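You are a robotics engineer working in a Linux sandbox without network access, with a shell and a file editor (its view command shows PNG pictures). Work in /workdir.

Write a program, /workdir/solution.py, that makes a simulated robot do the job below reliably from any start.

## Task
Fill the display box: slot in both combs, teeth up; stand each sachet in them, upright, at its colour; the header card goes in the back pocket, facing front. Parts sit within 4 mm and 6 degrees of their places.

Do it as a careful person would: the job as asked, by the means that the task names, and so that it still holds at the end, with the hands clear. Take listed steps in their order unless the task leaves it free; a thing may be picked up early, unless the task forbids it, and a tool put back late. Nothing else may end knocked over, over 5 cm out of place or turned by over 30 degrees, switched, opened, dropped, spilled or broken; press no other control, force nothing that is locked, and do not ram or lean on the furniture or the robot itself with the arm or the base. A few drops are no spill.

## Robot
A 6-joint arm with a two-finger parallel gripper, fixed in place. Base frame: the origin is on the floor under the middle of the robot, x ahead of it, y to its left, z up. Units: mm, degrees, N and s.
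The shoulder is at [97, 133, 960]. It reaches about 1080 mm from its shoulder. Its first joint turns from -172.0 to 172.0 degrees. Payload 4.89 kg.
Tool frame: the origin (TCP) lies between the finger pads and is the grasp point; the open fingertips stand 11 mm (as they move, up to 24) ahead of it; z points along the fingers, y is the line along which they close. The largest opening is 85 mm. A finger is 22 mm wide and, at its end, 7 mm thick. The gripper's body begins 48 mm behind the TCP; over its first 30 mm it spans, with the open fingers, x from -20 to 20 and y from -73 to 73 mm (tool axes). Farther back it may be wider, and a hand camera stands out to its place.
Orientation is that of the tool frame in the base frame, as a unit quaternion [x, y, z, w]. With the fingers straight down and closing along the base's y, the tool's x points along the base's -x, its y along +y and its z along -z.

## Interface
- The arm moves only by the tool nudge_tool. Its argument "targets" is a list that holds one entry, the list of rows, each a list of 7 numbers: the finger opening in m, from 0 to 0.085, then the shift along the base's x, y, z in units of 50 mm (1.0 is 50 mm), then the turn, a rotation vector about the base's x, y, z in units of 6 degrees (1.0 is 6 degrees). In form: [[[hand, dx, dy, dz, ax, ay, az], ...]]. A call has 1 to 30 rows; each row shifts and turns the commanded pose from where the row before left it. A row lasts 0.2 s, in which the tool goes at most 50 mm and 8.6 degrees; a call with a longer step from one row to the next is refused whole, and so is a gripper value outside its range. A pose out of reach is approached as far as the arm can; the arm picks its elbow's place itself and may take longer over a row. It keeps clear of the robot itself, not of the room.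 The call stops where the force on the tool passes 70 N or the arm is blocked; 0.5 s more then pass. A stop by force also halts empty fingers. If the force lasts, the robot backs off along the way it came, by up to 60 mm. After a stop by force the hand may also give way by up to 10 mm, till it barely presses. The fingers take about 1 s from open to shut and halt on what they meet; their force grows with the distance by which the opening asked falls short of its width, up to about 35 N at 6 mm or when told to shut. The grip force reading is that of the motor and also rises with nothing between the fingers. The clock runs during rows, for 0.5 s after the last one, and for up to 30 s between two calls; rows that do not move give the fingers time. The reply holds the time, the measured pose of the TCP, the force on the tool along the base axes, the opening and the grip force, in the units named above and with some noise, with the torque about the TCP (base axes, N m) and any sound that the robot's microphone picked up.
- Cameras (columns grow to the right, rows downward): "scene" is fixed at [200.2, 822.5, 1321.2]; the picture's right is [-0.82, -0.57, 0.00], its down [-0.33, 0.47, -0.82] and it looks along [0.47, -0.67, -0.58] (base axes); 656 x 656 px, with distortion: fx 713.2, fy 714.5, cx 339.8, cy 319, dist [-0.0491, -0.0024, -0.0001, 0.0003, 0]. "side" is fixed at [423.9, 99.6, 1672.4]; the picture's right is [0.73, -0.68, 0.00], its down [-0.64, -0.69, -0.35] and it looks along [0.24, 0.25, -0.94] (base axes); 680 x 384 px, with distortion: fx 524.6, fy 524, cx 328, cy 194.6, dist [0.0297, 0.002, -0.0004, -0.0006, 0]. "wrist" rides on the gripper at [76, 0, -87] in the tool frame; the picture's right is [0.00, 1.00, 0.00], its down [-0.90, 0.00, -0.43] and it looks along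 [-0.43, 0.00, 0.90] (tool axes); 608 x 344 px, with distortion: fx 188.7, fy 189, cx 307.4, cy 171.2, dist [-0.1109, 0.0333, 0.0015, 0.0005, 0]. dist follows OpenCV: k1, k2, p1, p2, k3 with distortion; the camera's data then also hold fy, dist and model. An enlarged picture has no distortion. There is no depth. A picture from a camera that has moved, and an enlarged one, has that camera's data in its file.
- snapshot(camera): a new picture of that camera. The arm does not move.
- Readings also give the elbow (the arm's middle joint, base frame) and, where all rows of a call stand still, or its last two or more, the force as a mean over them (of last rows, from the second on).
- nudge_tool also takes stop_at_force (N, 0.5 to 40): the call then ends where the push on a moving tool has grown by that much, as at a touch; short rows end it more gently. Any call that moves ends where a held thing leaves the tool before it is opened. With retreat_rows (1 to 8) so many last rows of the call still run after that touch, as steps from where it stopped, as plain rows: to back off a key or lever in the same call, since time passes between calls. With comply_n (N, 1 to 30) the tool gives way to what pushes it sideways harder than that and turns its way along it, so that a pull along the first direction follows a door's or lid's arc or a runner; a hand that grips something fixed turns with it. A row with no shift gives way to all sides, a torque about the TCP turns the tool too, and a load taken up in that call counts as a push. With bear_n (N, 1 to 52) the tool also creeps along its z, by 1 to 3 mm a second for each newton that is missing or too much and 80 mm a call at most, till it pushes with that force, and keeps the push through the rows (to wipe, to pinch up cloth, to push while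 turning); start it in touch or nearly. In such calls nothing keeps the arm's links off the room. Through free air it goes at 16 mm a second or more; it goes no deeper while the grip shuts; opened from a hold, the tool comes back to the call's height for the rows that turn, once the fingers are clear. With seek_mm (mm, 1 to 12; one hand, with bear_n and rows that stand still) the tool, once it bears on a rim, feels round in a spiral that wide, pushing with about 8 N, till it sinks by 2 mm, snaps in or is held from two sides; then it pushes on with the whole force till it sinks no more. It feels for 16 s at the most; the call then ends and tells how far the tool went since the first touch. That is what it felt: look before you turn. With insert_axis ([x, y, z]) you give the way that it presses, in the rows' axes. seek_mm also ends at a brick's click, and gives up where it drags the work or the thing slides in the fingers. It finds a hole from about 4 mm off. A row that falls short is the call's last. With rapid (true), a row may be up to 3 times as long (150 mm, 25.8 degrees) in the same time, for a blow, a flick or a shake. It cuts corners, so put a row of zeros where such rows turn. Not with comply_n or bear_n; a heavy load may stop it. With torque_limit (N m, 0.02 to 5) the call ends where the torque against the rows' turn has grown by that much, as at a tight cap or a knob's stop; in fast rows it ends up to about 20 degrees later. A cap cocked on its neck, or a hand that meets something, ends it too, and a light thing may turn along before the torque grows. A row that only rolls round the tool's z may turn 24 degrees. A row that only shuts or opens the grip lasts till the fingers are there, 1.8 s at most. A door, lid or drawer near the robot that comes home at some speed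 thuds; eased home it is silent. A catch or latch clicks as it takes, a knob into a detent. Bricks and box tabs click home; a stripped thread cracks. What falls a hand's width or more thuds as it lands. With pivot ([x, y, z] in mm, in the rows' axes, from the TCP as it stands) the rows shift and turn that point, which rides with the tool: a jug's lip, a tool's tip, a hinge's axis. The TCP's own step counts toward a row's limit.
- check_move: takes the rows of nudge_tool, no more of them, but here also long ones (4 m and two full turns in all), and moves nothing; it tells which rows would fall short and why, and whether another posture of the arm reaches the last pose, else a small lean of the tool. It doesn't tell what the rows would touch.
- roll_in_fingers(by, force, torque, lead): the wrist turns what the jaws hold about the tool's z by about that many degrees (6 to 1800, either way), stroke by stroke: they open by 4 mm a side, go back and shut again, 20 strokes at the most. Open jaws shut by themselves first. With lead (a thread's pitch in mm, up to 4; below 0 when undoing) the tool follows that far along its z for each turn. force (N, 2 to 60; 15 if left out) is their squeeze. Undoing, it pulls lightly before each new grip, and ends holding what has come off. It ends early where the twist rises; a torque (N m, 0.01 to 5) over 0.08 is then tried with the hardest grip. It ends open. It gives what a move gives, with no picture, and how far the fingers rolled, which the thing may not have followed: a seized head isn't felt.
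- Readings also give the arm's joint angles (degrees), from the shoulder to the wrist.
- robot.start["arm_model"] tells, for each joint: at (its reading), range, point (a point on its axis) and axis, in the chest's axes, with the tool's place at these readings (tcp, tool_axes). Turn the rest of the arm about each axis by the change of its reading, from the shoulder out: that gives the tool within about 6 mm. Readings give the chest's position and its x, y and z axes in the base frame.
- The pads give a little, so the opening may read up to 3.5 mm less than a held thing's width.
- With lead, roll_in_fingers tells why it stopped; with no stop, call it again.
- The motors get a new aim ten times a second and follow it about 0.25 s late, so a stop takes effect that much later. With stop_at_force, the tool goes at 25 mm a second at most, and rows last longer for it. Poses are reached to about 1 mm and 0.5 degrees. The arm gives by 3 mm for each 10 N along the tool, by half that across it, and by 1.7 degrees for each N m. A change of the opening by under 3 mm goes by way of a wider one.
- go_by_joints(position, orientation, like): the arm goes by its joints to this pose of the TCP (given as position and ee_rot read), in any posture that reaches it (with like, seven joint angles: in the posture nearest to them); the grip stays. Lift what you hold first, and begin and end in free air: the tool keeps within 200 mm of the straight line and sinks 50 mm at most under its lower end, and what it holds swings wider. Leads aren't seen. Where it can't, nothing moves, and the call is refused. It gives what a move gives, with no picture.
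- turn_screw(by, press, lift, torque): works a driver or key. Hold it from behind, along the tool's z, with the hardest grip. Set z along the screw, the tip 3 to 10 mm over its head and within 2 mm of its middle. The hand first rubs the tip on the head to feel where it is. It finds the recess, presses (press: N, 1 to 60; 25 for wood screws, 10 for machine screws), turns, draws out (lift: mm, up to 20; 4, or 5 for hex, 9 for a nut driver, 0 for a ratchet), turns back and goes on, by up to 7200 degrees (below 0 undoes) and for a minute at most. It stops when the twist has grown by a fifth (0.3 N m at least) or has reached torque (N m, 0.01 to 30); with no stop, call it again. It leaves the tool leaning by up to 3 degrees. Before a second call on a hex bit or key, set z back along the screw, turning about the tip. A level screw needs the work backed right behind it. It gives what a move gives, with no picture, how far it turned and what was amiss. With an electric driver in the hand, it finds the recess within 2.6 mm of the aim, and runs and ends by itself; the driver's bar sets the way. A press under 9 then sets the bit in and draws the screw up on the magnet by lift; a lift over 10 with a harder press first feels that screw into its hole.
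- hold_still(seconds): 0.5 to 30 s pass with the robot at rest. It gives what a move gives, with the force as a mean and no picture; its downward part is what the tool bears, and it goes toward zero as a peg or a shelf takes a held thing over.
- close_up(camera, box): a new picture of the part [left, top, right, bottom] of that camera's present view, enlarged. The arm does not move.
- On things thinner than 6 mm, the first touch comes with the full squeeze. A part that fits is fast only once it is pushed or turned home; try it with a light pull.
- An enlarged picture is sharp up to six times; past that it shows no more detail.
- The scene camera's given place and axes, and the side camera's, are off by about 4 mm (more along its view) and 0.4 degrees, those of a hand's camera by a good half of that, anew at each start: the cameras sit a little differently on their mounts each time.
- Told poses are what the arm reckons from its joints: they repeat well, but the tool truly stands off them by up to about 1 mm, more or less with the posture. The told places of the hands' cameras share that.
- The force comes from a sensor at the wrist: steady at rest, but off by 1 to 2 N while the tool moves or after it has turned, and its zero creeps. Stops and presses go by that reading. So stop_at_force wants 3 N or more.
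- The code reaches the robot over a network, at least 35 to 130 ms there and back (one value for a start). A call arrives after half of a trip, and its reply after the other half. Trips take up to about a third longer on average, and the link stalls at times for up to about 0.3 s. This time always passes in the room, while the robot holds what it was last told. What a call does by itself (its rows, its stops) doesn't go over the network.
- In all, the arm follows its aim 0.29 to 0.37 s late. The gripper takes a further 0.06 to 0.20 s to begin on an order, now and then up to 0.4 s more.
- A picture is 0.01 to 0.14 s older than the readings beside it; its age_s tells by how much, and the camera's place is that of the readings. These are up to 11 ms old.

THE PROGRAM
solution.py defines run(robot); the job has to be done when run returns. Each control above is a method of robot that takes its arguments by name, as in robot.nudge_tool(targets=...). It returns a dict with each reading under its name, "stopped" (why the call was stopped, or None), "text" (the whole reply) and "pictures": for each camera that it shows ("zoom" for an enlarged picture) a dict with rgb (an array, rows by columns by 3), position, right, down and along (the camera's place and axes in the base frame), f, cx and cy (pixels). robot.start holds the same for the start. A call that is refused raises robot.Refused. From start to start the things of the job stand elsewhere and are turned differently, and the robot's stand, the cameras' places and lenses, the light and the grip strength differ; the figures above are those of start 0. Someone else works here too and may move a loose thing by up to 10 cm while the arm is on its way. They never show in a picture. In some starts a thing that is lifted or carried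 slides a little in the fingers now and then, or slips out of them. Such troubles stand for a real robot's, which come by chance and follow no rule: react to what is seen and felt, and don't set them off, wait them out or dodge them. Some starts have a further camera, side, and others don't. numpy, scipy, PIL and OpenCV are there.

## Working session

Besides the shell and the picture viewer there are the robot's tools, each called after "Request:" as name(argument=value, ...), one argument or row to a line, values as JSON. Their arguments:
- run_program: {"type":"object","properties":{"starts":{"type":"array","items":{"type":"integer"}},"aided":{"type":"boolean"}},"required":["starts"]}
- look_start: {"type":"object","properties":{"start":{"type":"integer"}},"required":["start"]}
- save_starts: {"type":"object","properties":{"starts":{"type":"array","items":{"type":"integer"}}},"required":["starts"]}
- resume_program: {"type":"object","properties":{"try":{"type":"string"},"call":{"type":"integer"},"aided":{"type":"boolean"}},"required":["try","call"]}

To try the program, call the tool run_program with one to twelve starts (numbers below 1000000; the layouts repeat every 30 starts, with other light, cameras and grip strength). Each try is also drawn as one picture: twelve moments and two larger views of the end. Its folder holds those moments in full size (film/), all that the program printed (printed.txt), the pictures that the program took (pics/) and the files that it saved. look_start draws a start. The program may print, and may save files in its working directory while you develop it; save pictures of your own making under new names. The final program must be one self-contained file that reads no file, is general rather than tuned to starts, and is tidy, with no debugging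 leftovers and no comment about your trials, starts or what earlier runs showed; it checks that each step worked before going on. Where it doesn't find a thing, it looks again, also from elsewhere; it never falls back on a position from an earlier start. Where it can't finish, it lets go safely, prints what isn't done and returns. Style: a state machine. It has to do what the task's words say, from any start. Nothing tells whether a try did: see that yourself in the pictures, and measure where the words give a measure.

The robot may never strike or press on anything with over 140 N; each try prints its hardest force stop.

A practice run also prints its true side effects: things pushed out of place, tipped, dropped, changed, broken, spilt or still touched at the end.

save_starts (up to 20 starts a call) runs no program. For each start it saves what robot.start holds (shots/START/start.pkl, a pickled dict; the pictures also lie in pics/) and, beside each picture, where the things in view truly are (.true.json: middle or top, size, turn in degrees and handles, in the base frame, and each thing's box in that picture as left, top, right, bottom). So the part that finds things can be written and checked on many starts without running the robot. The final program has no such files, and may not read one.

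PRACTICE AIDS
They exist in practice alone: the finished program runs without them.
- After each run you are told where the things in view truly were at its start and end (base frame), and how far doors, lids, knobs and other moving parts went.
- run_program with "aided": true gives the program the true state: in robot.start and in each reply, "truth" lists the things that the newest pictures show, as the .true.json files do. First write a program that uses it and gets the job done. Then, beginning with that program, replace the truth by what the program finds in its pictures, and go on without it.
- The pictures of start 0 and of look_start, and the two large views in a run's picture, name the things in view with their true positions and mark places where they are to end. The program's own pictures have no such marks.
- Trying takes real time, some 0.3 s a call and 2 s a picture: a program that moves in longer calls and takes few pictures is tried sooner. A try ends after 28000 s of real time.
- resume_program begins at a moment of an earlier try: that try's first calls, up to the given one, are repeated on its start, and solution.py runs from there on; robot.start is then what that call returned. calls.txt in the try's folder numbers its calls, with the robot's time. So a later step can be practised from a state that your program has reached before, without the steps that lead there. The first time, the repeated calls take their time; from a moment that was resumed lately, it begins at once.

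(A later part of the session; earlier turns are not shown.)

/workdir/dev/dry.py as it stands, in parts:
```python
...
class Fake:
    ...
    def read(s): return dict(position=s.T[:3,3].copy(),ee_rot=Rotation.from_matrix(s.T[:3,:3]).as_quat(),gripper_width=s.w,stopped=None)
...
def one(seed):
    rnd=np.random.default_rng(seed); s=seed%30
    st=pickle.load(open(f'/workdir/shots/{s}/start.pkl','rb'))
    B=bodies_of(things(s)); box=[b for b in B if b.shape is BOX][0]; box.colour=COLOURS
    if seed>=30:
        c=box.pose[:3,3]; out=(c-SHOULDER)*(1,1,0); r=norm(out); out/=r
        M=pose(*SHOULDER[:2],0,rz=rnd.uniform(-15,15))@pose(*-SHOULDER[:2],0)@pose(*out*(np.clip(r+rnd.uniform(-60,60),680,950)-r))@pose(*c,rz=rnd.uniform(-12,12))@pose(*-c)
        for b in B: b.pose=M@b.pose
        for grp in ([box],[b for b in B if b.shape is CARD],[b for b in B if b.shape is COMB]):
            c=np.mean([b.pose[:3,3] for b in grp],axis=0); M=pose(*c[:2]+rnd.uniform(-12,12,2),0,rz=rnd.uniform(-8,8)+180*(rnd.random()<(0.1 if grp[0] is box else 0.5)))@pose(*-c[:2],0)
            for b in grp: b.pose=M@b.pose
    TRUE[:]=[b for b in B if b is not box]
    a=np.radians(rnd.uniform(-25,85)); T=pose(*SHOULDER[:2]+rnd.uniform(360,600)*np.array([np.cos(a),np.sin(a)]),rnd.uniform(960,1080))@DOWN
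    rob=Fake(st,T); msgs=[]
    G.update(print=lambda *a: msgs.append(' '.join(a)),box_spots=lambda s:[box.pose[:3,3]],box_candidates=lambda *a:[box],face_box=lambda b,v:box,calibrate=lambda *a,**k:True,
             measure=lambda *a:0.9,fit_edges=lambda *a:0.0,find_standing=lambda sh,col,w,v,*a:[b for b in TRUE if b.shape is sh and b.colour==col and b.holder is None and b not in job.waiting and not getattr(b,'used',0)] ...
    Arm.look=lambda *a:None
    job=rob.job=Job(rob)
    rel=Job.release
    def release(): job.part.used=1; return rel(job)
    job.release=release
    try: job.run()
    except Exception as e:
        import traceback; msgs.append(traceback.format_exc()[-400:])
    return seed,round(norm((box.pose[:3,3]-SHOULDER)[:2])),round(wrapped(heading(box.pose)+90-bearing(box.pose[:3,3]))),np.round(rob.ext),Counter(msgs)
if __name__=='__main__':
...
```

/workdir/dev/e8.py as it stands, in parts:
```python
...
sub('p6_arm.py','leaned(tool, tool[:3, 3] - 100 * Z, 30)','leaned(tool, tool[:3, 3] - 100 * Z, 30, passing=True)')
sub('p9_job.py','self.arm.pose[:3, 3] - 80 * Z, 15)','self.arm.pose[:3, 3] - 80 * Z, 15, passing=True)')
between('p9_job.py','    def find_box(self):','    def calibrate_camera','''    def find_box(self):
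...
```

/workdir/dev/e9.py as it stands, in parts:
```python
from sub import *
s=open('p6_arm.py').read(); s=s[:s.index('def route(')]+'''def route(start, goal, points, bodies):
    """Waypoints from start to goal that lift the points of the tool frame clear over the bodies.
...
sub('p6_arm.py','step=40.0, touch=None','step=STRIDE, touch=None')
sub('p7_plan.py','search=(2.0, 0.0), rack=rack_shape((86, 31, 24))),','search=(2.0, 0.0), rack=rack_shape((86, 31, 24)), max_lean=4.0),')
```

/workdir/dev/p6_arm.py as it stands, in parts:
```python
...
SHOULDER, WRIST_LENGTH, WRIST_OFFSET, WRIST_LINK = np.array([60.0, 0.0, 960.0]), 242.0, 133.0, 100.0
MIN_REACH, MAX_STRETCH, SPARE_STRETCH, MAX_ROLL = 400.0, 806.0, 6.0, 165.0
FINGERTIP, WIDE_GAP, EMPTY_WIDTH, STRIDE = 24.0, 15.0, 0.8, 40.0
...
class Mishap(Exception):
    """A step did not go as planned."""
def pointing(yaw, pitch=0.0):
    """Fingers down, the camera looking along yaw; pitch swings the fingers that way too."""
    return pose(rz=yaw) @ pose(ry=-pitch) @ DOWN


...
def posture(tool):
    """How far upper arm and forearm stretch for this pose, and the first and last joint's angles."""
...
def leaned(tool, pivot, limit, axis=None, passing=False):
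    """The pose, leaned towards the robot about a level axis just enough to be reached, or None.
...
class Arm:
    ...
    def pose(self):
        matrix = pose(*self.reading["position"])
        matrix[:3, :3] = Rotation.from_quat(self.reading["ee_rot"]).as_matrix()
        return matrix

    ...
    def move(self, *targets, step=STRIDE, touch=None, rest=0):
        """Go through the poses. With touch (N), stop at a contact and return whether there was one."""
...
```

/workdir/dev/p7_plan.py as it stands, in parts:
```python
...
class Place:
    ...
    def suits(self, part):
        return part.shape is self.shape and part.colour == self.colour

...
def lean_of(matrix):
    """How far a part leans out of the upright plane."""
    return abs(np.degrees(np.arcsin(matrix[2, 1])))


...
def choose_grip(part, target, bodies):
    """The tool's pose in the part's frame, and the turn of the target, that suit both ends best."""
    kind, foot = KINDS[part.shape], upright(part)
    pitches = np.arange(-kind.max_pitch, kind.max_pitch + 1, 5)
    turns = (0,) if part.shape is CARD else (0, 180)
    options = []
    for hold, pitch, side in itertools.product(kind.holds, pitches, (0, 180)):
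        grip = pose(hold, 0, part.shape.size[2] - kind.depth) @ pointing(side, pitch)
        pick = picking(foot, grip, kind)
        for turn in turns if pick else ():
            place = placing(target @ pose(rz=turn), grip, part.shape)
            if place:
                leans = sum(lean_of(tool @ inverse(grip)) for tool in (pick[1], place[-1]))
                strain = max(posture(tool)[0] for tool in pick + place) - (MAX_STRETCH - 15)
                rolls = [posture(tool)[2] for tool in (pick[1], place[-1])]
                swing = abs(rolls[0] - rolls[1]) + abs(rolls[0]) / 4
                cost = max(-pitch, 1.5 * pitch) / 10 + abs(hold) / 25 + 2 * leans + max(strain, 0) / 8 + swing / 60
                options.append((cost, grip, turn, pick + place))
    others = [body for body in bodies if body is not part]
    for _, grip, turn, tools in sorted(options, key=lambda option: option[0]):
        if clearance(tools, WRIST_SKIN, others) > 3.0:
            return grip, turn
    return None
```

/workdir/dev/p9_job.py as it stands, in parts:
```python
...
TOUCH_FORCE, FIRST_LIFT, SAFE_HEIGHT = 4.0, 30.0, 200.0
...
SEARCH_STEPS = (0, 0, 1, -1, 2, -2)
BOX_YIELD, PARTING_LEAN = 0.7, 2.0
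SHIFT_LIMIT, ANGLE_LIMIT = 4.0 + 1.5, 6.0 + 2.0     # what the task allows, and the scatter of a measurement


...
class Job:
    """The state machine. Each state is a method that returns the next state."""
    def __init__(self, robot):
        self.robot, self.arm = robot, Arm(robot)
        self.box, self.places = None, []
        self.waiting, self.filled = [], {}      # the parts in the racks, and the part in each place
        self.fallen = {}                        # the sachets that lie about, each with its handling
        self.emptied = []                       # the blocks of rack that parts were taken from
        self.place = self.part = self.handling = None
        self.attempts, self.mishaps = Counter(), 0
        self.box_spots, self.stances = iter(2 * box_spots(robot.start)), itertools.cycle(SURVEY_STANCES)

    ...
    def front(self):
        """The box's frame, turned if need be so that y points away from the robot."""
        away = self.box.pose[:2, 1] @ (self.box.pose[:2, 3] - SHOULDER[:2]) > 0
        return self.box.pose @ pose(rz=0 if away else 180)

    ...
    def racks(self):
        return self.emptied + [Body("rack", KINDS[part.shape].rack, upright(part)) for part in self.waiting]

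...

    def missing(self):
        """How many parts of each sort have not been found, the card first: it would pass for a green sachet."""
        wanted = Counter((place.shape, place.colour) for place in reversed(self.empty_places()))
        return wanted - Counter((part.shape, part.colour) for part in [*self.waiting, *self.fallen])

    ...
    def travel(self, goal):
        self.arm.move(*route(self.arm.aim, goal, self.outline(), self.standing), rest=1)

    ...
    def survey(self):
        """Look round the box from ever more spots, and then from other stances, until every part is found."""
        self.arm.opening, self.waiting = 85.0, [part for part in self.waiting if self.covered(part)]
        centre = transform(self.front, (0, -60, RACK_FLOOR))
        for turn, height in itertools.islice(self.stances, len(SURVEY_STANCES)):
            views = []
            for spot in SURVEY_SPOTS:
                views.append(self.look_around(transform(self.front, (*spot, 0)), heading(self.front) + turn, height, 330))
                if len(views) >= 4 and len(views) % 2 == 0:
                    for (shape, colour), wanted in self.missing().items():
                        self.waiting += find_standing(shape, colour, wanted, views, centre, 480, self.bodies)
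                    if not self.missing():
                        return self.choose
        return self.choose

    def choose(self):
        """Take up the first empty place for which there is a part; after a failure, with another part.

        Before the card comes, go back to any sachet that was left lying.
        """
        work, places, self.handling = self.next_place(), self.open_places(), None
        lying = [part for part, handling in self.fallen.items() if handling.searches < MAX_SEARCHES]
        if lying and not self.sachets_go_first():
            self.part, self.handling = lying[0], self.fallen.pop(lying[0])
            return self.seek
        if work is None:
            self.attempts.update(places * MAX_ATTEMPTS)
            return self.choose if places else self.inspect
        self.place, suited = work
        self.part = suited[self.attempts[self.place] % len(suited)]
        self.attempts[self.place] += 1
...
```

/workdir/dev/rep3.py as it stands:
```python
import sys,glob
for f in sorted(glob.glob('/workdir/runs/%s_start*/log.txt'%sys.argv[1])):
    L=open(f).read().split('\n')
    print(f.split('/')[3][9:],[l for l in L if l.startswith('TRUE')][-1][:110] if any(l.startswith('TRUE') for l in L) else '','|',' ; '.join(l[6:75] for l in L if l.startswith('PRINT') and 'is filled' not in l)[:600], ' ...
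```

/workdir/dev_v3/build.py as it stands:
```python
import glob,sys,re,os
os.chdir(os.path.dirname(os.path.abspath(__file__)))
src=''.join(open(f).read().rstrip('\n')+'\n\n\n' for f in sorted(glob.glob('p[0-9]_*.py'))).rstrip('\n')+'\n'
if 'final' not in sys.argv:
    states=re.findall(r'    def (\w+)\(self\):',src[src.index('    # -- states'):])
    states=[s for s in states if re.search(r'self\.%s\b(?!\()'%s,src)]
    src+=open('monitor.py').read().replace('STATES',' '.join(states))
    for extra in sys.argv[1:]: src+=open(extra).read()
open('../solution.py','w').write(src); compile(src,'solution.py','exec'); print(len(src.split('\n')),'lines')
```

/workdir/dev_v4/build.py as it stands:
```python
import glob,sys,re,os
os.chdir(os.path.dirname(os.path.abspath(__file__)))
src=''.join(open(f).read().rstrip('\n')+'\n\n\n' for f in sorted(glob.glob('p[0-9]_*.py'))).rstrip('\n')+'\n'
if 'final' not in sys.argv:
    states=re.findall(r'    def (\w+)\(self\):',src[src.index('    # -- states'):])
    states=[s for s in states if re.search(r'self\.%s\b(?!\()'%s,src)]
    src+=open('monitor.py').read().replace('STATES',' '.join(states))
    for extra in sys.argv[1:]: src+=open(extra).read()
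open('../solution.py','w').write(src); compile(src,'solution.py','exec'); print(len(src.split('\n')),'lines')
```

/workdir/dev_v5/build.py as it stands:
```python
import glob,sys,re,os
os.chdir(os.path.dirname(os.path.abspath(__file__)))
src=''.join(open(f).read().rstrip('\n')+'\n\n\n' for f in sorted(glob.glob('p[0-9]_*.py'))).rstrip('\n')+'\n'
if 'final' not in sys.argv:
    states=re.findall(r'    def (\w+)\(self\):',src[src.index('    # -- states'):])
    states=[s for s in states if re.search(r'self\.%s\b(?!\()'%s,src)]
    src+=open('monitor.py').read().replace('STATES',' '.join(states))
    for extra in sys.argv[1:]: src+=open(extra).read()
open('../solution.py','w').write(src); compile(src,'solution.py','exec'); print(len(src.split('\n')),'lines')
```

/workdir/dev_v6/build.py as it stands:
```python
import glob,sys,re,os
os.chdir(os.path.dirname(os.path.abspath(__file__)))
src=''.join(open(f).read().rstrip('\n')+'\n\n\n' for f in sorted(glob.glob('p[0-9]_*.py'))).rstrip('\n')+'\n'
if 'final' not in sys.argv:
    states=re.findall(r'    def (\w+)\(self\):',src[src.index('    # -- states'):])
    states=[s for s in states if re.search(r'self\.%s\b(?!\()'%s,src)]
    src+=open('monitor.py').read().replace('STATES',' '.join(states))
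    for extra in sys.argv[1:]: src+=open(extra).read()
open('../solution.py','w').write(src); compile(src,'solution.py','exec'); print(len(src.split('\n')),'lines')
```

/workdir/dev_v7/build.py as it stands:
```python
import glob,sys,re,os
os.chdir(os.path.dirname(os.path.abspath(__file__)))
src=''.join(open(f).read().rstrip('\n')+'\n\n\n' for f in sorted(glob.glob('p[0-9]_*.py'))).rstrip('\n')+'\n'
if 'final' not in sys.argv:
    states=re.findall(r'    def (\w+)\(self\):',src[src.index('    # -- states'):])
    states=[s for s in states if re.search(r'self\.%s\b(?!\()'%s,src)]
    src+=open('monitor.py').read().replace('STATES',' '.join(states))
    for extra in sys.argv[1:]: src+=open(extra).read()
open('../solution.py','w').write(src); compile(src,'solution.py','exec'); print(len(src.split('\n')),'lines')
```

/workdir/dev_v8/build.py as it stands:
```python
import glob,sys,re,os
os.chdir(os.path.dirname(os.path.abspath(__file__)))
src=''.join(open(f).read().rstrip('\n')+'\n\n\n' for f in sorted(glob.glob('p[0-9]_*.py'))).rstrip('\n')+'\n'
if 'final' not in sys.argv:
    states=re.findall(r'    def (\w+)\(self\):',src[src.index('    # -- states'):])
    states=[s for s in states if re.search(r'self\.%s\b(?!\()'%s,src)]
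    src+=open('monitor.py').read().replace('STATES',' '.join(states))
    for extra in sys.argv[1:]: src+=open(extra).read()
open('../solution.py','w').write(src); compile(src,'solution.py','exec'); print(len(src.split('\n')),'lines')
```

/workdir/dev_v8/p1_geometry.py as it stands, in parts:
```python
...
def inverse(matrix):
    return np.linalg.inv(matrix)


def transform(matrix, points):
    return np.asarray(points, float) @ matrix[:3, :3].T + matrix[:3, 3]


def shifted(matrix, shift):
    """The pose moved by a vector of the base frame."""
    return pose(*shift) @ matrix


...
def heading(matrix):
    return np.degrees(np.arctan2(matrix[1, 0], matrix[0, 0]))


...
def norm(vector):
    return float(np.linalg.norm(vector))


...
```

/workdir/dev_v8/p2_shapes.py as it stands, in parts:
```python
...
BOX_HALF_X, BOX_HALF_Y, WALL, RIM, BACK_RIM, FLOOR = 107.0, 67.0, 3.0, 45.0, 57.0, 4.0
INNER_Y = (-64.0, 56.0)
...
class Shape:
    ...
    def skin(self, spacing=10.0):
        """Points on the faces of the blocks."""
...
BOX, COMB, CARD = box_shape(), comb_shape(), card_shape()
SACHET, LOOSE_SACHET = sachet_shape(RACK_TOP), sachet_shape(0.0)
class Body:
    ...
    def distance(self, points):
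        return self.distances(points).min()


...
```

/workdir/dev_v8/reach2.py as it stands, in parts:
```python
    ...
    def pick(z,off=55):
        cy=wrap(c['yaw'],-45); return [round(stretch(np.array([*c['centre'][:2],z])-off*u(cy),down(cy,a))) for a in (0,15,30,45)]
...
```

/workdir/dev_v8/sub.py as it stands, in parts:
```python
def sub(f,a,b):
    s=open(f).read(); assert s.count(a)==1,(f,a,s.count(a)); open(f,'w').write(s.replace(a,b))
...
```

```bash
cd /workdir/dev; cat > e10.py <<'EOF'
from sub import *
sub('p6_arm.py','400.0, 806.0, 6.0, 165.0','400.0, 806.0, 6.0, 170.0')
sub('p7_plan.py','''            if place:
                leans = sum(lean_of(tool @ inverse(grip)) for tool in (pick[1], place[-1]))
                strain = max(posture(tool)[0] for tool in pick + place) - (MAX_STRETCH - 15)
                rolls = [posture(tool)[2] for tool in (pick[1], place[-1])]
''','''            rolls = place and [posture(tool)[2] for tool in (pick[1], place[-1])]
            if place and max(np.abs(rolls)) < MAX_ROLL - 10:
                leans = sum(lean_of(tool @ inverse(grip)) for tool in (pick[1], place[-1]))
                strain = max(posture(tool)[0] for tool in pick + place) - (MAX_STRETCH - 15)
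''')
sub('p9_job.py','''                    if not self.missing():
                        return self.choose
        return self.choose
''','''                    if not self.missing():
                        return self.draw_box if self.box_too_far() else self.choose
        return self.choose

    def draw_box(self):
        """Hook the empty box by its near wall, and draw it as much nearer as there is room for."""
        nearer, walls = -self.front[:3, 1], transform(self.box.pose, BOX.skin())
        length = max((length for length in DRAW_LENGTHS
                      if all(body.distance(walls + length * nearer) > 5 for body in self.waiting + self.racks())), default=0)
        tip = transform(self.front, (0, INNER_Y[0] + HOOK_GAP + 8, RIM - 12))
        hook = leaned(pose(*tip) @ pointing(heading(self.front)) @ pose(z=-FINGERTIP), tip, 25)
        self.box_drawn, self.arm.opening = True, 0.0
        if hook is None:
            raise Mishap("the box is out of reach")
        self.travel(hook @ pose(z=-50))
        self.arm.move(hook, shifted(hook, (HOOK_GAP + length) * nearer), step=5, touch=2 * TOUCH_FORCE)
        self.box.pose = shifted(self.box.pose, length * nearer)
        return self.recover
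''')
sub('p9_job.py','''    def missing(self):''','''    def box_too_far(self):
        """Whether the box, empty and not drawn nearer yet, has a place for a comb or the card at the end of the arm's reach."""
        farther = shifted(self.box.pose, 5 * self.front[:3, 1])
        return not (self.filled or self.box_drawn) and not all(
            any(choose_grip(part, farther @ place.local, []) for part in self.waiting if place.suits(part))
            for place in self.places if place.shape is not SACHET)

    def missing(self):''')
sub('p9_job.py','        self.box, self.places = None, []\n','        self.box, self.places, self.box_drawn = None, [], False\n')
sub('p9_job.py','BOX_YIELD, PARTING_LEAN = 0.7, 2.0\n','BOX_YIELD, PARTING_LEAN = 0.7, 2.0\nHOOK_GAP, DRAW_LENGTHS = 18.0, range(5, 31, 5)\n')
EOF
python3 e10.py; python3 t47.py
python3 - <<'EOF'
import re
s=open('/workdir/dev/dry.py').read()
a=s.index("        c=box.pose[:3,3]; out="); b=s.index("        for b in B: b.pose=M@b.pose")
s=s[:a]+"""        F=pose(*SHOULDER[:2],0,rz=-45); c=transform(inverse(F),box.pose[:3,3])
        far=max(norm((b.pose[:3,3]-SHOULDER)[:2]) for b in B if b.shape is SACHET)
        M=pose(*F[:3,:2]@(np.clip(c[:2]+rnd.uniform(-70,70,2),(100,700),(350,905))-c[:2]))
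        box.pose=box.pose@pose(rz=rnd.uniform(-3,3))
"""+s[b:]
s=s.replace("rz=rnd.uniform(-8,8)+","rz=rnd.uniform(-8,8)*(grp[0] is not box)+")
s=s.replace("    return seed,round","    if job.box_drawn: msgs.append('drawn')\n    return seed,round")
open('/workdir/dev/dry.py','w').write(s)
EOF
nohup python3 dry.py 0 330 > /tmp/dry.txt 2>&1 &
```

```text
1 864 off-radial 16 0:0.0 5:0.0 10:0.0 15:0.0 20:0.5 30:2.5 40:4.5 60:7.0
2 828 off-radial 15 0:0.0 5:0.0 10:0.0 15:0.0 20:0.0 30:0.0 40:0.0 60:2.0
4 849 off-radial 20 0:0.0 5:0.0 10:0.0 15:0.0 20:0.0 30:0.0 40:0.0 60:1.5
5 911 off-radial 18 0:4.5 5:6.0 10:7.0 15:7.0 20:7.0 30:- 40:- 60:-
6 849 off-radial 16 0:0.0 5:0.0 10:0.0 15:0.0 20:0.0 30:0.0 40:2.0 60:6.5
11 887 off-radial 12 0:4.5 5:5.0 10:6.0 15:7.0 20:7.0 30:- 40:- 60:-
12 823 off-radial 18 0:0.0 5:0.0 10:0.0 15:0.0 20:0.0 30:0.0 40:0.0 60:0.0
13 942 off-radial 28 0:4.0 5:5.0 10:6.0 15:7.0 20:7.0 30:- 40:- 60:-
15 865 off-radial 26 0:0.0 5:0.0 10:0.0 15:0.0 20:0.0 30:0.0 40:0.0 60:2.0
16 855 off-radial -155 0:0.0 5:0.0 10:0.0 15:0.0 20:0.0 30:0.0 40:0.0 60:0.0
18 886 off-radial 12 0:7.0 5:7.0 10:7.0 15:7.0 20:7.0 30:- 40:- 60:-
19 817 off-radial 17 0:0.0 5:0.0 10:0.0 15:0.0 20:0.0 30:0.0 40:0.0 60:0.0
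20 870 off-radial 21 0:0.0 5:0.0 10:0.0 15:0.0 20:0.0 30:0.0 40:1.0 60:6.0
21 862 off-radial 18 0:0.0 5:0.0 10:0.0 15:0.0 20:0.0 30:0.5 40:2.5 60:7.0
22 867 off-radial 18 0:0.0 5:0.0 10:0.0 15:0.0 20:0.0 30:2.5 40:4.5 60:7.0
23 825 off-radial 19 0:0.0 5:0.0 10:0.0 15:0.0 20:0.0 30:0.0 40:0.0 60:0.0
24 838 off-radial 16 0:0.0 5:0.0 10:0.0 15:0.0 20:0.0 30:0.0 40:0.0 60:4.5
25 805 off-radial 13 0:0.0 5:0.0 10:0.0 15:0.0 20:0.0 30:0.0 40:0.0 60:0.5
28 824 off-radial 14 0:0.0 5:0.0 10:0.0 15:0.0 20:0.0 30:0.0 40:0.0 60:2.5
```

```bash
cd /workdir/dev; cat > x_draw.py <<'EOF'

Job.box_too_far = lambda self: not (self.filled or self.box_drawn)
EOF
python3 build.py x_draw.py
```

```text
1896 lines
```

Request:
run_program(
  starts=[18,13,16],
  aided=true,
)

```text
start 18: the program ran to its end; ended at 492 s after 292 calls; force stops 0; side effects: none; picture: runs/034_start18/film.png
truly, at the start (base frame, mm): display box middle [799.0, 488.0, 748.0], turned -45.0 degrees; card comb middle [697.0, 371.0, 745.0], turned -34.0 degrees; card comb middle [718.0, 401.0, 745.0], turned -34.0 degrees; mint sachet middle [851.0, 299.0, 764.0], turned 52.0 degrees; mint sachet middle [541.0, 646.0, 764.0], turned 36.0 degrees; mint sachet middle [925.0, 242.0, 764.0], turned 52.0 degrees; chamomile sachet middle [578.0, 596.0, 764.0], turned 36.0 degrees; chamomile sachet middle [900.0, 261.0, 764.0], turned 52.0 degrees; chamomile sachet middle [523.0, 672.0, 764.0], turned 36.0 degrees; hibiscus sachet middle [876.0, 280.0, 764.0], turned 52.0 degrees; hibiscus sachet middle [560.0, 621.0, 764.0], turned 36.0 degrees; hibiscus sachet middle [596.0, 571.0, 764.0], turned 36.0 degrees; header card middle [687.0, 681.0, 791.0], turned -50.0 degrees; sachet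 rack middle [560.0, 621.0, 734.0], turned -54.0 degrees
truly, at the end (base frame, mm): display box middle [785.0, 477.0, 748.0], turned -47.0 degrees; card comb middle [805.0, 495.0, 745.0], turned -47.0 degrees; card comb middle [761.0, 453.0, 745.0], turned -47.0 degrees; mint sachet middle [753.0, 506.0, 776.0], turned 43.0 degrees; mint sachet middle [739.0, 522.0, 776.0], turned 43.0 degrees; mint sachet middle [724.0, 537.0, 776.0], turned 43.0 degrees; chamomile sachet middle [797.0, 459.0, 776.0], turned 43.0 degrees; chamomile sachet middle [783.0, 475.0, 776.0], turned 43.0 degrees; chamomile sachet middle [768.0, 490.0, 776.0], turned 43.0 degrees; hibiscus sachet middle [842.0, 412.0, 776.0], turned 43.0 degrees; hibiscus sachet middle [812.0, 443.0, 776.0], turned 43.0 degrees; hibiscus sachet middle [827.0, 428.0, 776.0], turned 43.0 degrees; header card middle [828.0, 519.0, 791.0], turned -47.0 degrees; comb rack middle [707.0, 386.0, 728.0], turned 56.0 degrees; sachet rack middle [889.0, 270.0, 734.0], turned -38.0 degrees; crimping iron plug middle [1100.0, 456.0, 764.0], turned -135.0 degrees
truly, parts that move: crimping iron jaw turns from 16 (shut) to 0 (open) degrees: 16 at the start, 16 to 16 on the way, 16 at the end

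start 13: the program ran to its end; ended at 539 s after 294 calls; force stops 0; side effects: none; picture: runs/034_start13/film.png
truly, at the start (base frame, mm): display box middle [919.0, 387.0, 748.0], turned -38.0 degrees; card comb middle [723.0, 321.0, 745.0], turned -58.0 degrees; card comb middle [754.0, 340.0, 745.0], turned -58.0 degrees; mint sachet middle [871.0, 198.0, 764.0], turned 50.0 degrees; mint sachet middle [616.0, 547.0, 764.0], turned 58.0 degrees; mint sachet middle [942.0, 138.0, 764.0], turned 50.0 degrees; chamomile sachet middle [669.0, 514.0, 764.0], turned 58.0 degrees; chamomile sachet middle [918.0, 158.0, 764.0], turned 50.0 degrees; chamomile sachet middle [590.0, 563.0, 764.0], turned 58.0 degrees; hibiscus sachet middle [894.0, 178.0, 764.0], turned 50.0 degrees; hibiscus sachet middle [643.0, 530.0, 764.0], turned 58.0 degrees; hibiscus sachet middle [695.0, 497.0, 764.0], turned 58.0 degrees; header card middle [722.0, 619.0, 791.0], turned -43.0 degrees
truly, at the end (base frame, mm): display box middle [894.0, 360.0, 748.0], turned -38.0 degrees; card comb middle [910.0, 381.0, 745.0], turned -38.0 degrees; card comb middle [873.0, 334.0, 745.0], turned -38.0 degrees; mint sachet middle [858.0, 385.0, 776.0], turned 52.0 degrees; mint sachet middle [825.0, 412.0, 776.0], turned 52.0 degrees; mint sachet middle [841.0, 398.0, 776.0], turned 52.0 degrees; chamomile sachet middle [908.0, 344.0, 776.0], turned 52.0 degrees; chamomile sachet middle [893.0, 357.0, 776.0], turned 52.0 degrees; chamomile sachet middle [875.0, 371.0, 776.0], turned 52.0 degrees; hibiscus sachet middle [959.0, 303.0, 776.0], turned 52.0 degrees; hibiscus sachet middle [925.0, 331.0, 776.0], turned 52.0 degrees; hibiscus sachet middle [942.0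, 316.0, 776.0], turned 52.0 degrees; header card middle [931.0, 409.0, 791.0], turned -39.0 degrees; sachet rack middle [910.0, 165.0, 734.0], turned -40.0 degrees; comb rack middle [740.0, 332.0, 728.0], turned 33.0 degrees; crimping iron plug middle [1170.0, 385.0, 764.0], turned -135.0 degrees
truly, parts that move: crimping iron jaw turns from 16 (shut) to 0 (open) degrees: 16 at the start, 16 to 16 on the way, 16 at the end

start 16: the program ran to its end; ended at 523 s after 313 calls; force stops 0; side effects: none; picture: runs/034_start16/film.png
truly, at the start (base frame, mm): display box middle [781.0, 460.0, 748.0], turned 148.0 degrees; card comb middle [670.0, 349.0, 745.0], turned -42.0 degrees; card comb middle [694.0, 376.0, 745.0], turned -42.0 degrees; mint sachet middle [857.0, 314.0, 764.0], turned 35.0 degrees; mint sachet middle [493.0, 595.0, 764.0], turned 48.0 degrees; mint sachet middle [910.0, 238.0, 764.0], turned 35.0 degrees; chamomile sachet middle [539.0, 553.0, 764.0], turned 48.0 degrees; chamomile sachet middle [892.0, 264.0, 764.0], turned 35.0 degrees; chamomile sachet middle [470.0, 616.0, 764.0], turned 48.0 degrees; hibiscus sachet middle [874.0, 289.0, 764.0], turned 35.0 degrees; hibiscus sachet middle [516.0, 574.0, 764.0], turned 48.0 degrees; hibiscus sachet middle [562.0, 533.0, 764.0], turned 48.0 degrees; header card middle [627.0, 606.0, 791.0], turned -40.0 degrees; sachet rack middle [516.0, 574.0, 734.0], turned -42.0 degrees; comb rack middle [682.0, 362.0, 728.0], turned 48.0 degrees
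truly, at the end (base frame, mm): display box middle [763.0, 442.0, 748.0], turned 147.0 degrees; card comb middle [782.0, 471.0, 745.0], turned -33.0 degrees; card comb middle [748.0, 420.0, 745.0], turned -33.0 degrees; mint sachet middle [801.0, 421.0, 776.0], turned 57.0 degrees; mint sachet middle [820.0, 410.0, 776.0], turned 57.0 degrees; mint sachet middle [837.0, 398.0, 776.0], turned 57.0 degrees; chamomile sachet middle [766.0, 445.0, 776.0], turned 57.0 degrees; chamomile sachet middle [747.0, 456.0, 776.0], turned 57.0 degrees; chamomile sachet middle [782.0, 434.0, 776.0], turned 57.0 degrees; hibiscus sachet middle [691.0, 493.0, 776.0], turned 57.0 degrees; hibiscus sachet middle [711.0, 480.0, 776.0], turned 57.0 degrees; hibiscus sachet middle [729.0, 469.0, 776.0], turned 57.0 degrees; header card middle [728.0, 390.0, 791.0], turned 147.0 degrees; sachet rack middle [884.0, 275.0, 734.0], turned -54.0 degrees; comb rack middle [682.0, 362.0, 728.0], turned 48.0 degrees; crimping iron plug middle [1064.0, 421.0, 764.0], turned -135.0 degrees
truly, parts that move: crimping iron jaw turns from 16 (shut) to 0 (open) degrees: 16 at the start, 16 to 16 on the way, 16 at the end
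```

View /workdir/runs/034_start13/film.png

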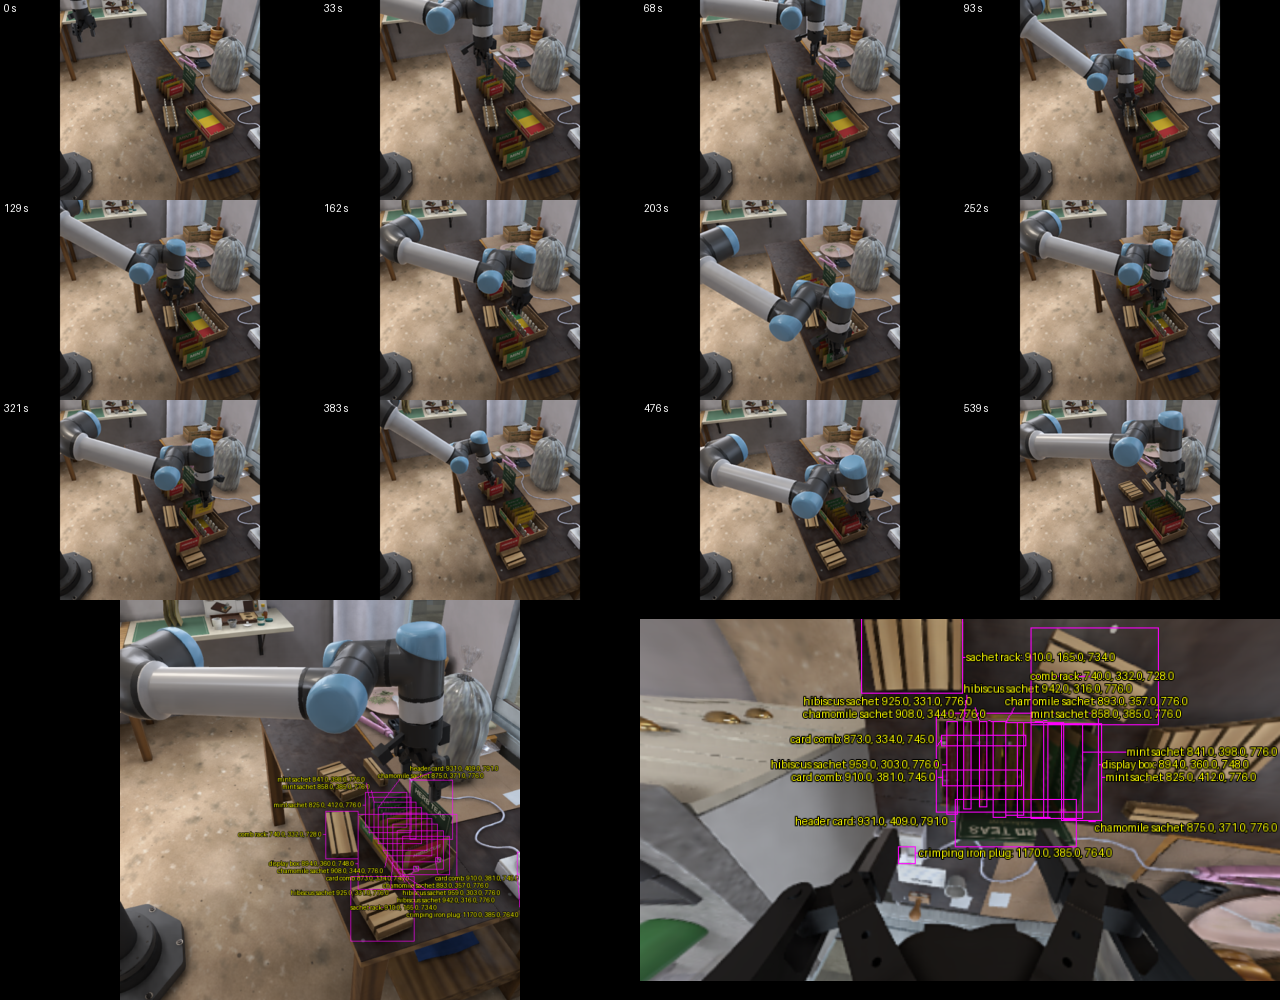

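```bash
cd /workdir/dev; python3 rep3.py 034; cat /tmp/dry.txt | cut -c1-250
```

```text
13 TRUE ok [2.6 1.4] [] |  
16 TRUE ok [2.6 3. ] [] | lift: the yellow sachet is not between the fingers 
18 TRUE ok [2. 2.] [] |  
41 943 13 [806. 583. 110.  30.] {'~~~~~~~~~~~~~~~~~~~~^^^^^^^^^^^^^^^^^^^^^^^^^^^^^^^^^^^^^^^^^^^^^^^^^^^^^^^^^^^^^^^^\n  File "/workdir/dev/dry.py", line 21, in nudge_tool\n    s.w=r[0]*1000 if r[0]>0 else s.job.kind.width\n                         
78 925 11 [806. 582. 108.  30.] {'~~~~~~~~~~~~~~~~~~~~^^^^^^^^^^^^^^^^^^^^^^^^^^^^^^^^^^^^^^^^^^^^^^^^^^^^^^^^^^^^^^^^\n  File "/workdir/dev/dry.py", line 21, in nudge_tool\n    s.w=r[0]*1000 if r[0]>0 else s.job.kind.width\n                         
82 946 19 [806. 542. 116.  30.] {'~~~~~~~~~~~~~~~~~~~~^^^^^^^^^^^^^^^^^^^^^^^^^^^^^^^^^^^^^^^^^^^^^^^^^^^^^^^^^^^^^^^^\n  File "/workdir/dev/dry.py", line 21, in nudge_tool\n    s.w=r[0]*1000 if r[0]>0 else s.job.kind.width\n                         
```

```bash
cd /workdir/dev; sed -i 's/s.w=r\[0\]\*1000 if r\[0\]>0 else s.job.kind.width/s.w=r[0]*1000 if r[0]>0 or not s.job.handling else s.job.kind.width/' dry.py; cd ../runs; for r in 028_start145 028_start140 028_start143; do echo == $r; n=$(grep -n -m1 "slid in the" $r/log.txt | cut -d: -f1); sed -n "$((n-9)),$((n+14))p" $r/log.txt | grep -v "miss\|fit " | cut -c1-175; done; grep "PRINT" 028_start145/log.txt | cut -c1-150 | head -8
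```

```text
== 028_start145
    #129 t224 n5 d[  0.1   0.  -41.9] -> [472.7, 595.4, 802.4] F[0.1, -0.6, -0.1] T[0.08, 0.01, 0.02] w22.0 q7 9 
    #130 t226 n3 d[0. 0. 0.] -> [472.6, 595.4, 802.3] F[-0.4, -0.1, 0.0] T[0.13, 0.01, 0.03] w5.2 q7 10 
STATE lift yellow sachet | yellow sachet in slot 4 cpu 23
    #131 t227 n3 d[-0.1 -0.  29.7] -> [472.8, 595.3, 832.2] F[0.2, -0.2, -0.8] T[0.03, 0.05, 0.0] w5.2 q7 10 
    #132 t228 n3 d[-0.1  0.  70. ] -> [472.7, 595.5, 902.4] F[0.2, -0.4, -0.6] T[0.06, 0.04, 0.01] w2.9 q7 10 
PRINT the yellow sachet slid in the fingers
STATE put_back yellow sachet | yellow sachet in slot 4 cpu 23
    #133 t230 n30 d[ -0.   -0.  -58.7] -> [472.9, 595.6, 900.8] F[0.5, 0.0, 0.5] T[0.02, 0.06, -0.01] w0.0 q7 10 stopped in row 3: the held thing left the tool; the commanded 
PRINT put_back: stopped in row 3: the held thing left the tool; the commanded pose is now the measured one
STATE recover yellow sachet | yellow sachet in slot 4 cpu 23
    #134 t231 n3 d[0. 0. 0.] -> [472.8, 595.6, 900.9] F[0.4, 0.0, 0.4] T[0.0, 0.05, -0.01] w6.0 q7 10 
    #135 t232 n2 d[-0.1  0.  18.6] -> [473.0, 595.4, 919.6] F[-0.6, 0.4, 0.1] T[-0.05, -0.09, -0.01] w6.0 q7 10 
STATE seek yellow sachet | yellow sachet in slot 4 cpu 23
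    #136 t233 n1 d[ 0.1 -0.2  0.1] -> [472.9, 595.3, 919.6] F[-0.1, 0.2, 0.0] T[-0.03, -0.02, -0.01] w6.0 q7 10 
    #137 t236 n11 d[ 280.4 -133.9   79.8] -> [753.8, 461.3, 999.1] F[0.0, 0.0, -0.2] T[0.01, 0.0, 0.0] w85.2 q7 -21 
    #138 shot 39 f 209
== 028_start140
STATE grasp green sachet | green sachet in slot 3 cpu 24
    #110 t189 n4 d[ 38.6 -25.8 -17.5] -> [885.7, 152.1, 845.0] F[1.0, 0.2, -0.4] T[-0.01, 0.13, 0.01] w21.9 q7 -53 
    #111 t192 n5 d[ -0.  -0. -42.] -> [885.7, 152.0, 803.0] F[0.2, -0.5, -0.3] T[0.06, 0.03, 0.0] w21.9 q7 -53 
    #112 t194 n3 d[0. 0. 0.] -> [885.7, 152.0, 803.1] F[0.0, 0.0, 0.0] T[0.04, 0.05, 0.01] w5.3 q7 -53 
STATE lift green sachet | green sachet in slot 3 cpu 24
    #113 t195 n4 d[ 0.1 -0.1 30.1] -> [885.5, 152.0, 833.0] F[0.2, -0.2, -0.3] T[0.01, 0.03, -0.01] w4.8 q7 -53 
PRINT the green sachet slid in the fingers
STATE put_back green sachet | green sachet in slot 3 cpu 24
    #114 t198 n18 d[  0.  -0. -36.] -> [885.5, 152.1, 819.6] F[0.0, -0.1, 0.7] T[0.04, -0.03, 0.0] w4.8 q7 -53 stopped in row 9: the force on the tool changed by as much as wa
    #115 t199 n3 d[0. 0. 8.] -> [885.3, 151.8, 827.8] F[0.1, -0.2, -0.3] T[0.0, -0.01, 0.01] w4.8 q7 -53 
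    #116 t200 n1 d[-0.6  0.6 -0. ] -> [884.9, 152.9, 827.7] F[0.6, -0.4, -0.5] T[0.01, 0.01, -0.01] w4.8 q7 -53 
    #117 t202 n16 d[ -0.   -0.1 -30.6] -> [885.3, 152.7, 819.5] F[-0.9, -0.2, 1.0] T[0.05, -0.12, 0.01] w4.8 q7 -53 stopped in row 7: the force on the tool changed by as much 
    #118 t203 n3 d[0. 0. 8.] -> [885.4, 152.8, 827.9] F[-0.9, 0.2, 0.4] T[-0.04, -0.13, -0.01] w4.8 q7 -53 
    #119 t204 n1 d[ 1.2 -1.3  0. ] -> [886.5, 151.5, 827.6] F[0.0, 0.2, 0.6] T[0.06, 0.08, 0.03] w4.8 q7 -53 
    #120 t206 n16 d[  0.   -0.  -30.5] -> [886.5, 151.2, 819.7] F[-0.2, 0.4, 0.5] T[-0.05, -0.02, -0.02] w4.8 q7 -53 stopped in row 8: the force on the tool changed by as much
    #121 t207 n3 d[0. 0. 8.] -> [886.5, 151.3, 828.0] F[-0.1, 0.6, -0.3] T[-0.1, -0.01, -0.02] w4.8 q7 -53 
== 028_start143
STATE grasp red sachet | red sachet in slot 8 cpu 33
    #204 t363 n4 d[-27.1  34.3 -17.8] -> [543.5, 442.5, 843.5] F[0.0, 0.3, 0.0] T[-0.04, 0.0, 0.01] w22.1 q7 -8 
    #205 t365 n5 d[  0.1   0.1 -42. ] -> [543.5, 442.8, 801.2] F[0.3, 0.5, -0.3] T[-0.07, 0.03, 0.01] w22.1 q7 -8 
    #206 t367 n3 d[0. 0. 0.] -> [543.5, 442.8, 801.2] F[0.3, -0.2, -0.3] T[-0.03, -0.01, 0.01] w5.3 q7 -9 
STATE lift red sachet | red sachet in slot 8 cpu 33
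    #207 t369 n3 d[-0.3 -0.1 29.8] -> [542.9, 442.7, 831.2] F[-0.1, 0.2, -0.8] T[0.0, 0.01, -0.02] w2.6 q7 -8 
PRINT the red sachet slid in the fingers
STATE put_back red sachet | red sachet in slot 8 cpu 33
    #208 t371 n9 d[  0.1   0.1 -16. ] -> [543.2, 443.0, 823.0] F[0.0, -0.2, 1.3] T[0.05, 0.01, 0.0] w2.6 q7 -8 stopped in row 7: the force on the tool changed by as much as wa
    #209 t372 n3 d[0. 0. 0.] -> [543.2, 443.0, 823.0] F[0.1, -0.5, 0.6] T[0.08, 0.02, 0.01] w7.9 q7 -8 
    #210 t373 n4 d[-0.1 -0.1 50. ] -> [543.1, 442.9, 873.0] F[-0.4, -0.4, -0.1] T[0.05, -0.04, 0.0] w7.9 q7 -8 
STATE seek red sachet | red sachet in slot 8 cpu 33
    #211 t375 n4 d[ 0.  -0.  47.1] -> [542.9, 442.8, 920.2] F[0.0, 0.2, 0.1] T[-0.05, 0.0, 0.0] w7.9 q7 -8 
    #212 t378 n11 d[295.8 -95.5  80. ] -> [839.4, 347.5, 1000.3] F[0.0, 0.0, 0.5] T[-0.01, 0.0, 0.01] w85.1 q7 -26 
    #213 shot 55 f 210
    #214 t380 n5 d[-69.2  31.9 -40. ] -> [770.3, 379.1, 959.8] F[-0.1, 0.2, 0.7] T[-0.02, 0.0, 0.01] w85.1 q7 -23 
PRINT the yellow sachet slid in the fingers
PRINT put_back: stopped in row 3: the held thing left the tool; the commanded pose is now the measured one
PRINT found 0.97 [484.9 580.6 751.5] yaw 35 tilt 89 lean 88 z [747. 756.] err [ 1.1 -0.3  0.5] yaw 0.1 tilt 90/88.4 cpu 11
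PRINT the fingers have no way to the fallen yellow sachet
PRINT Not done: yellow sachet in slot 6
```

```bash
cd /workdir/dev; python3 build.py; cat /tmp/dry.txt | grep -v '~~~' | cut -c1-250
```

```text
1894 lines
```

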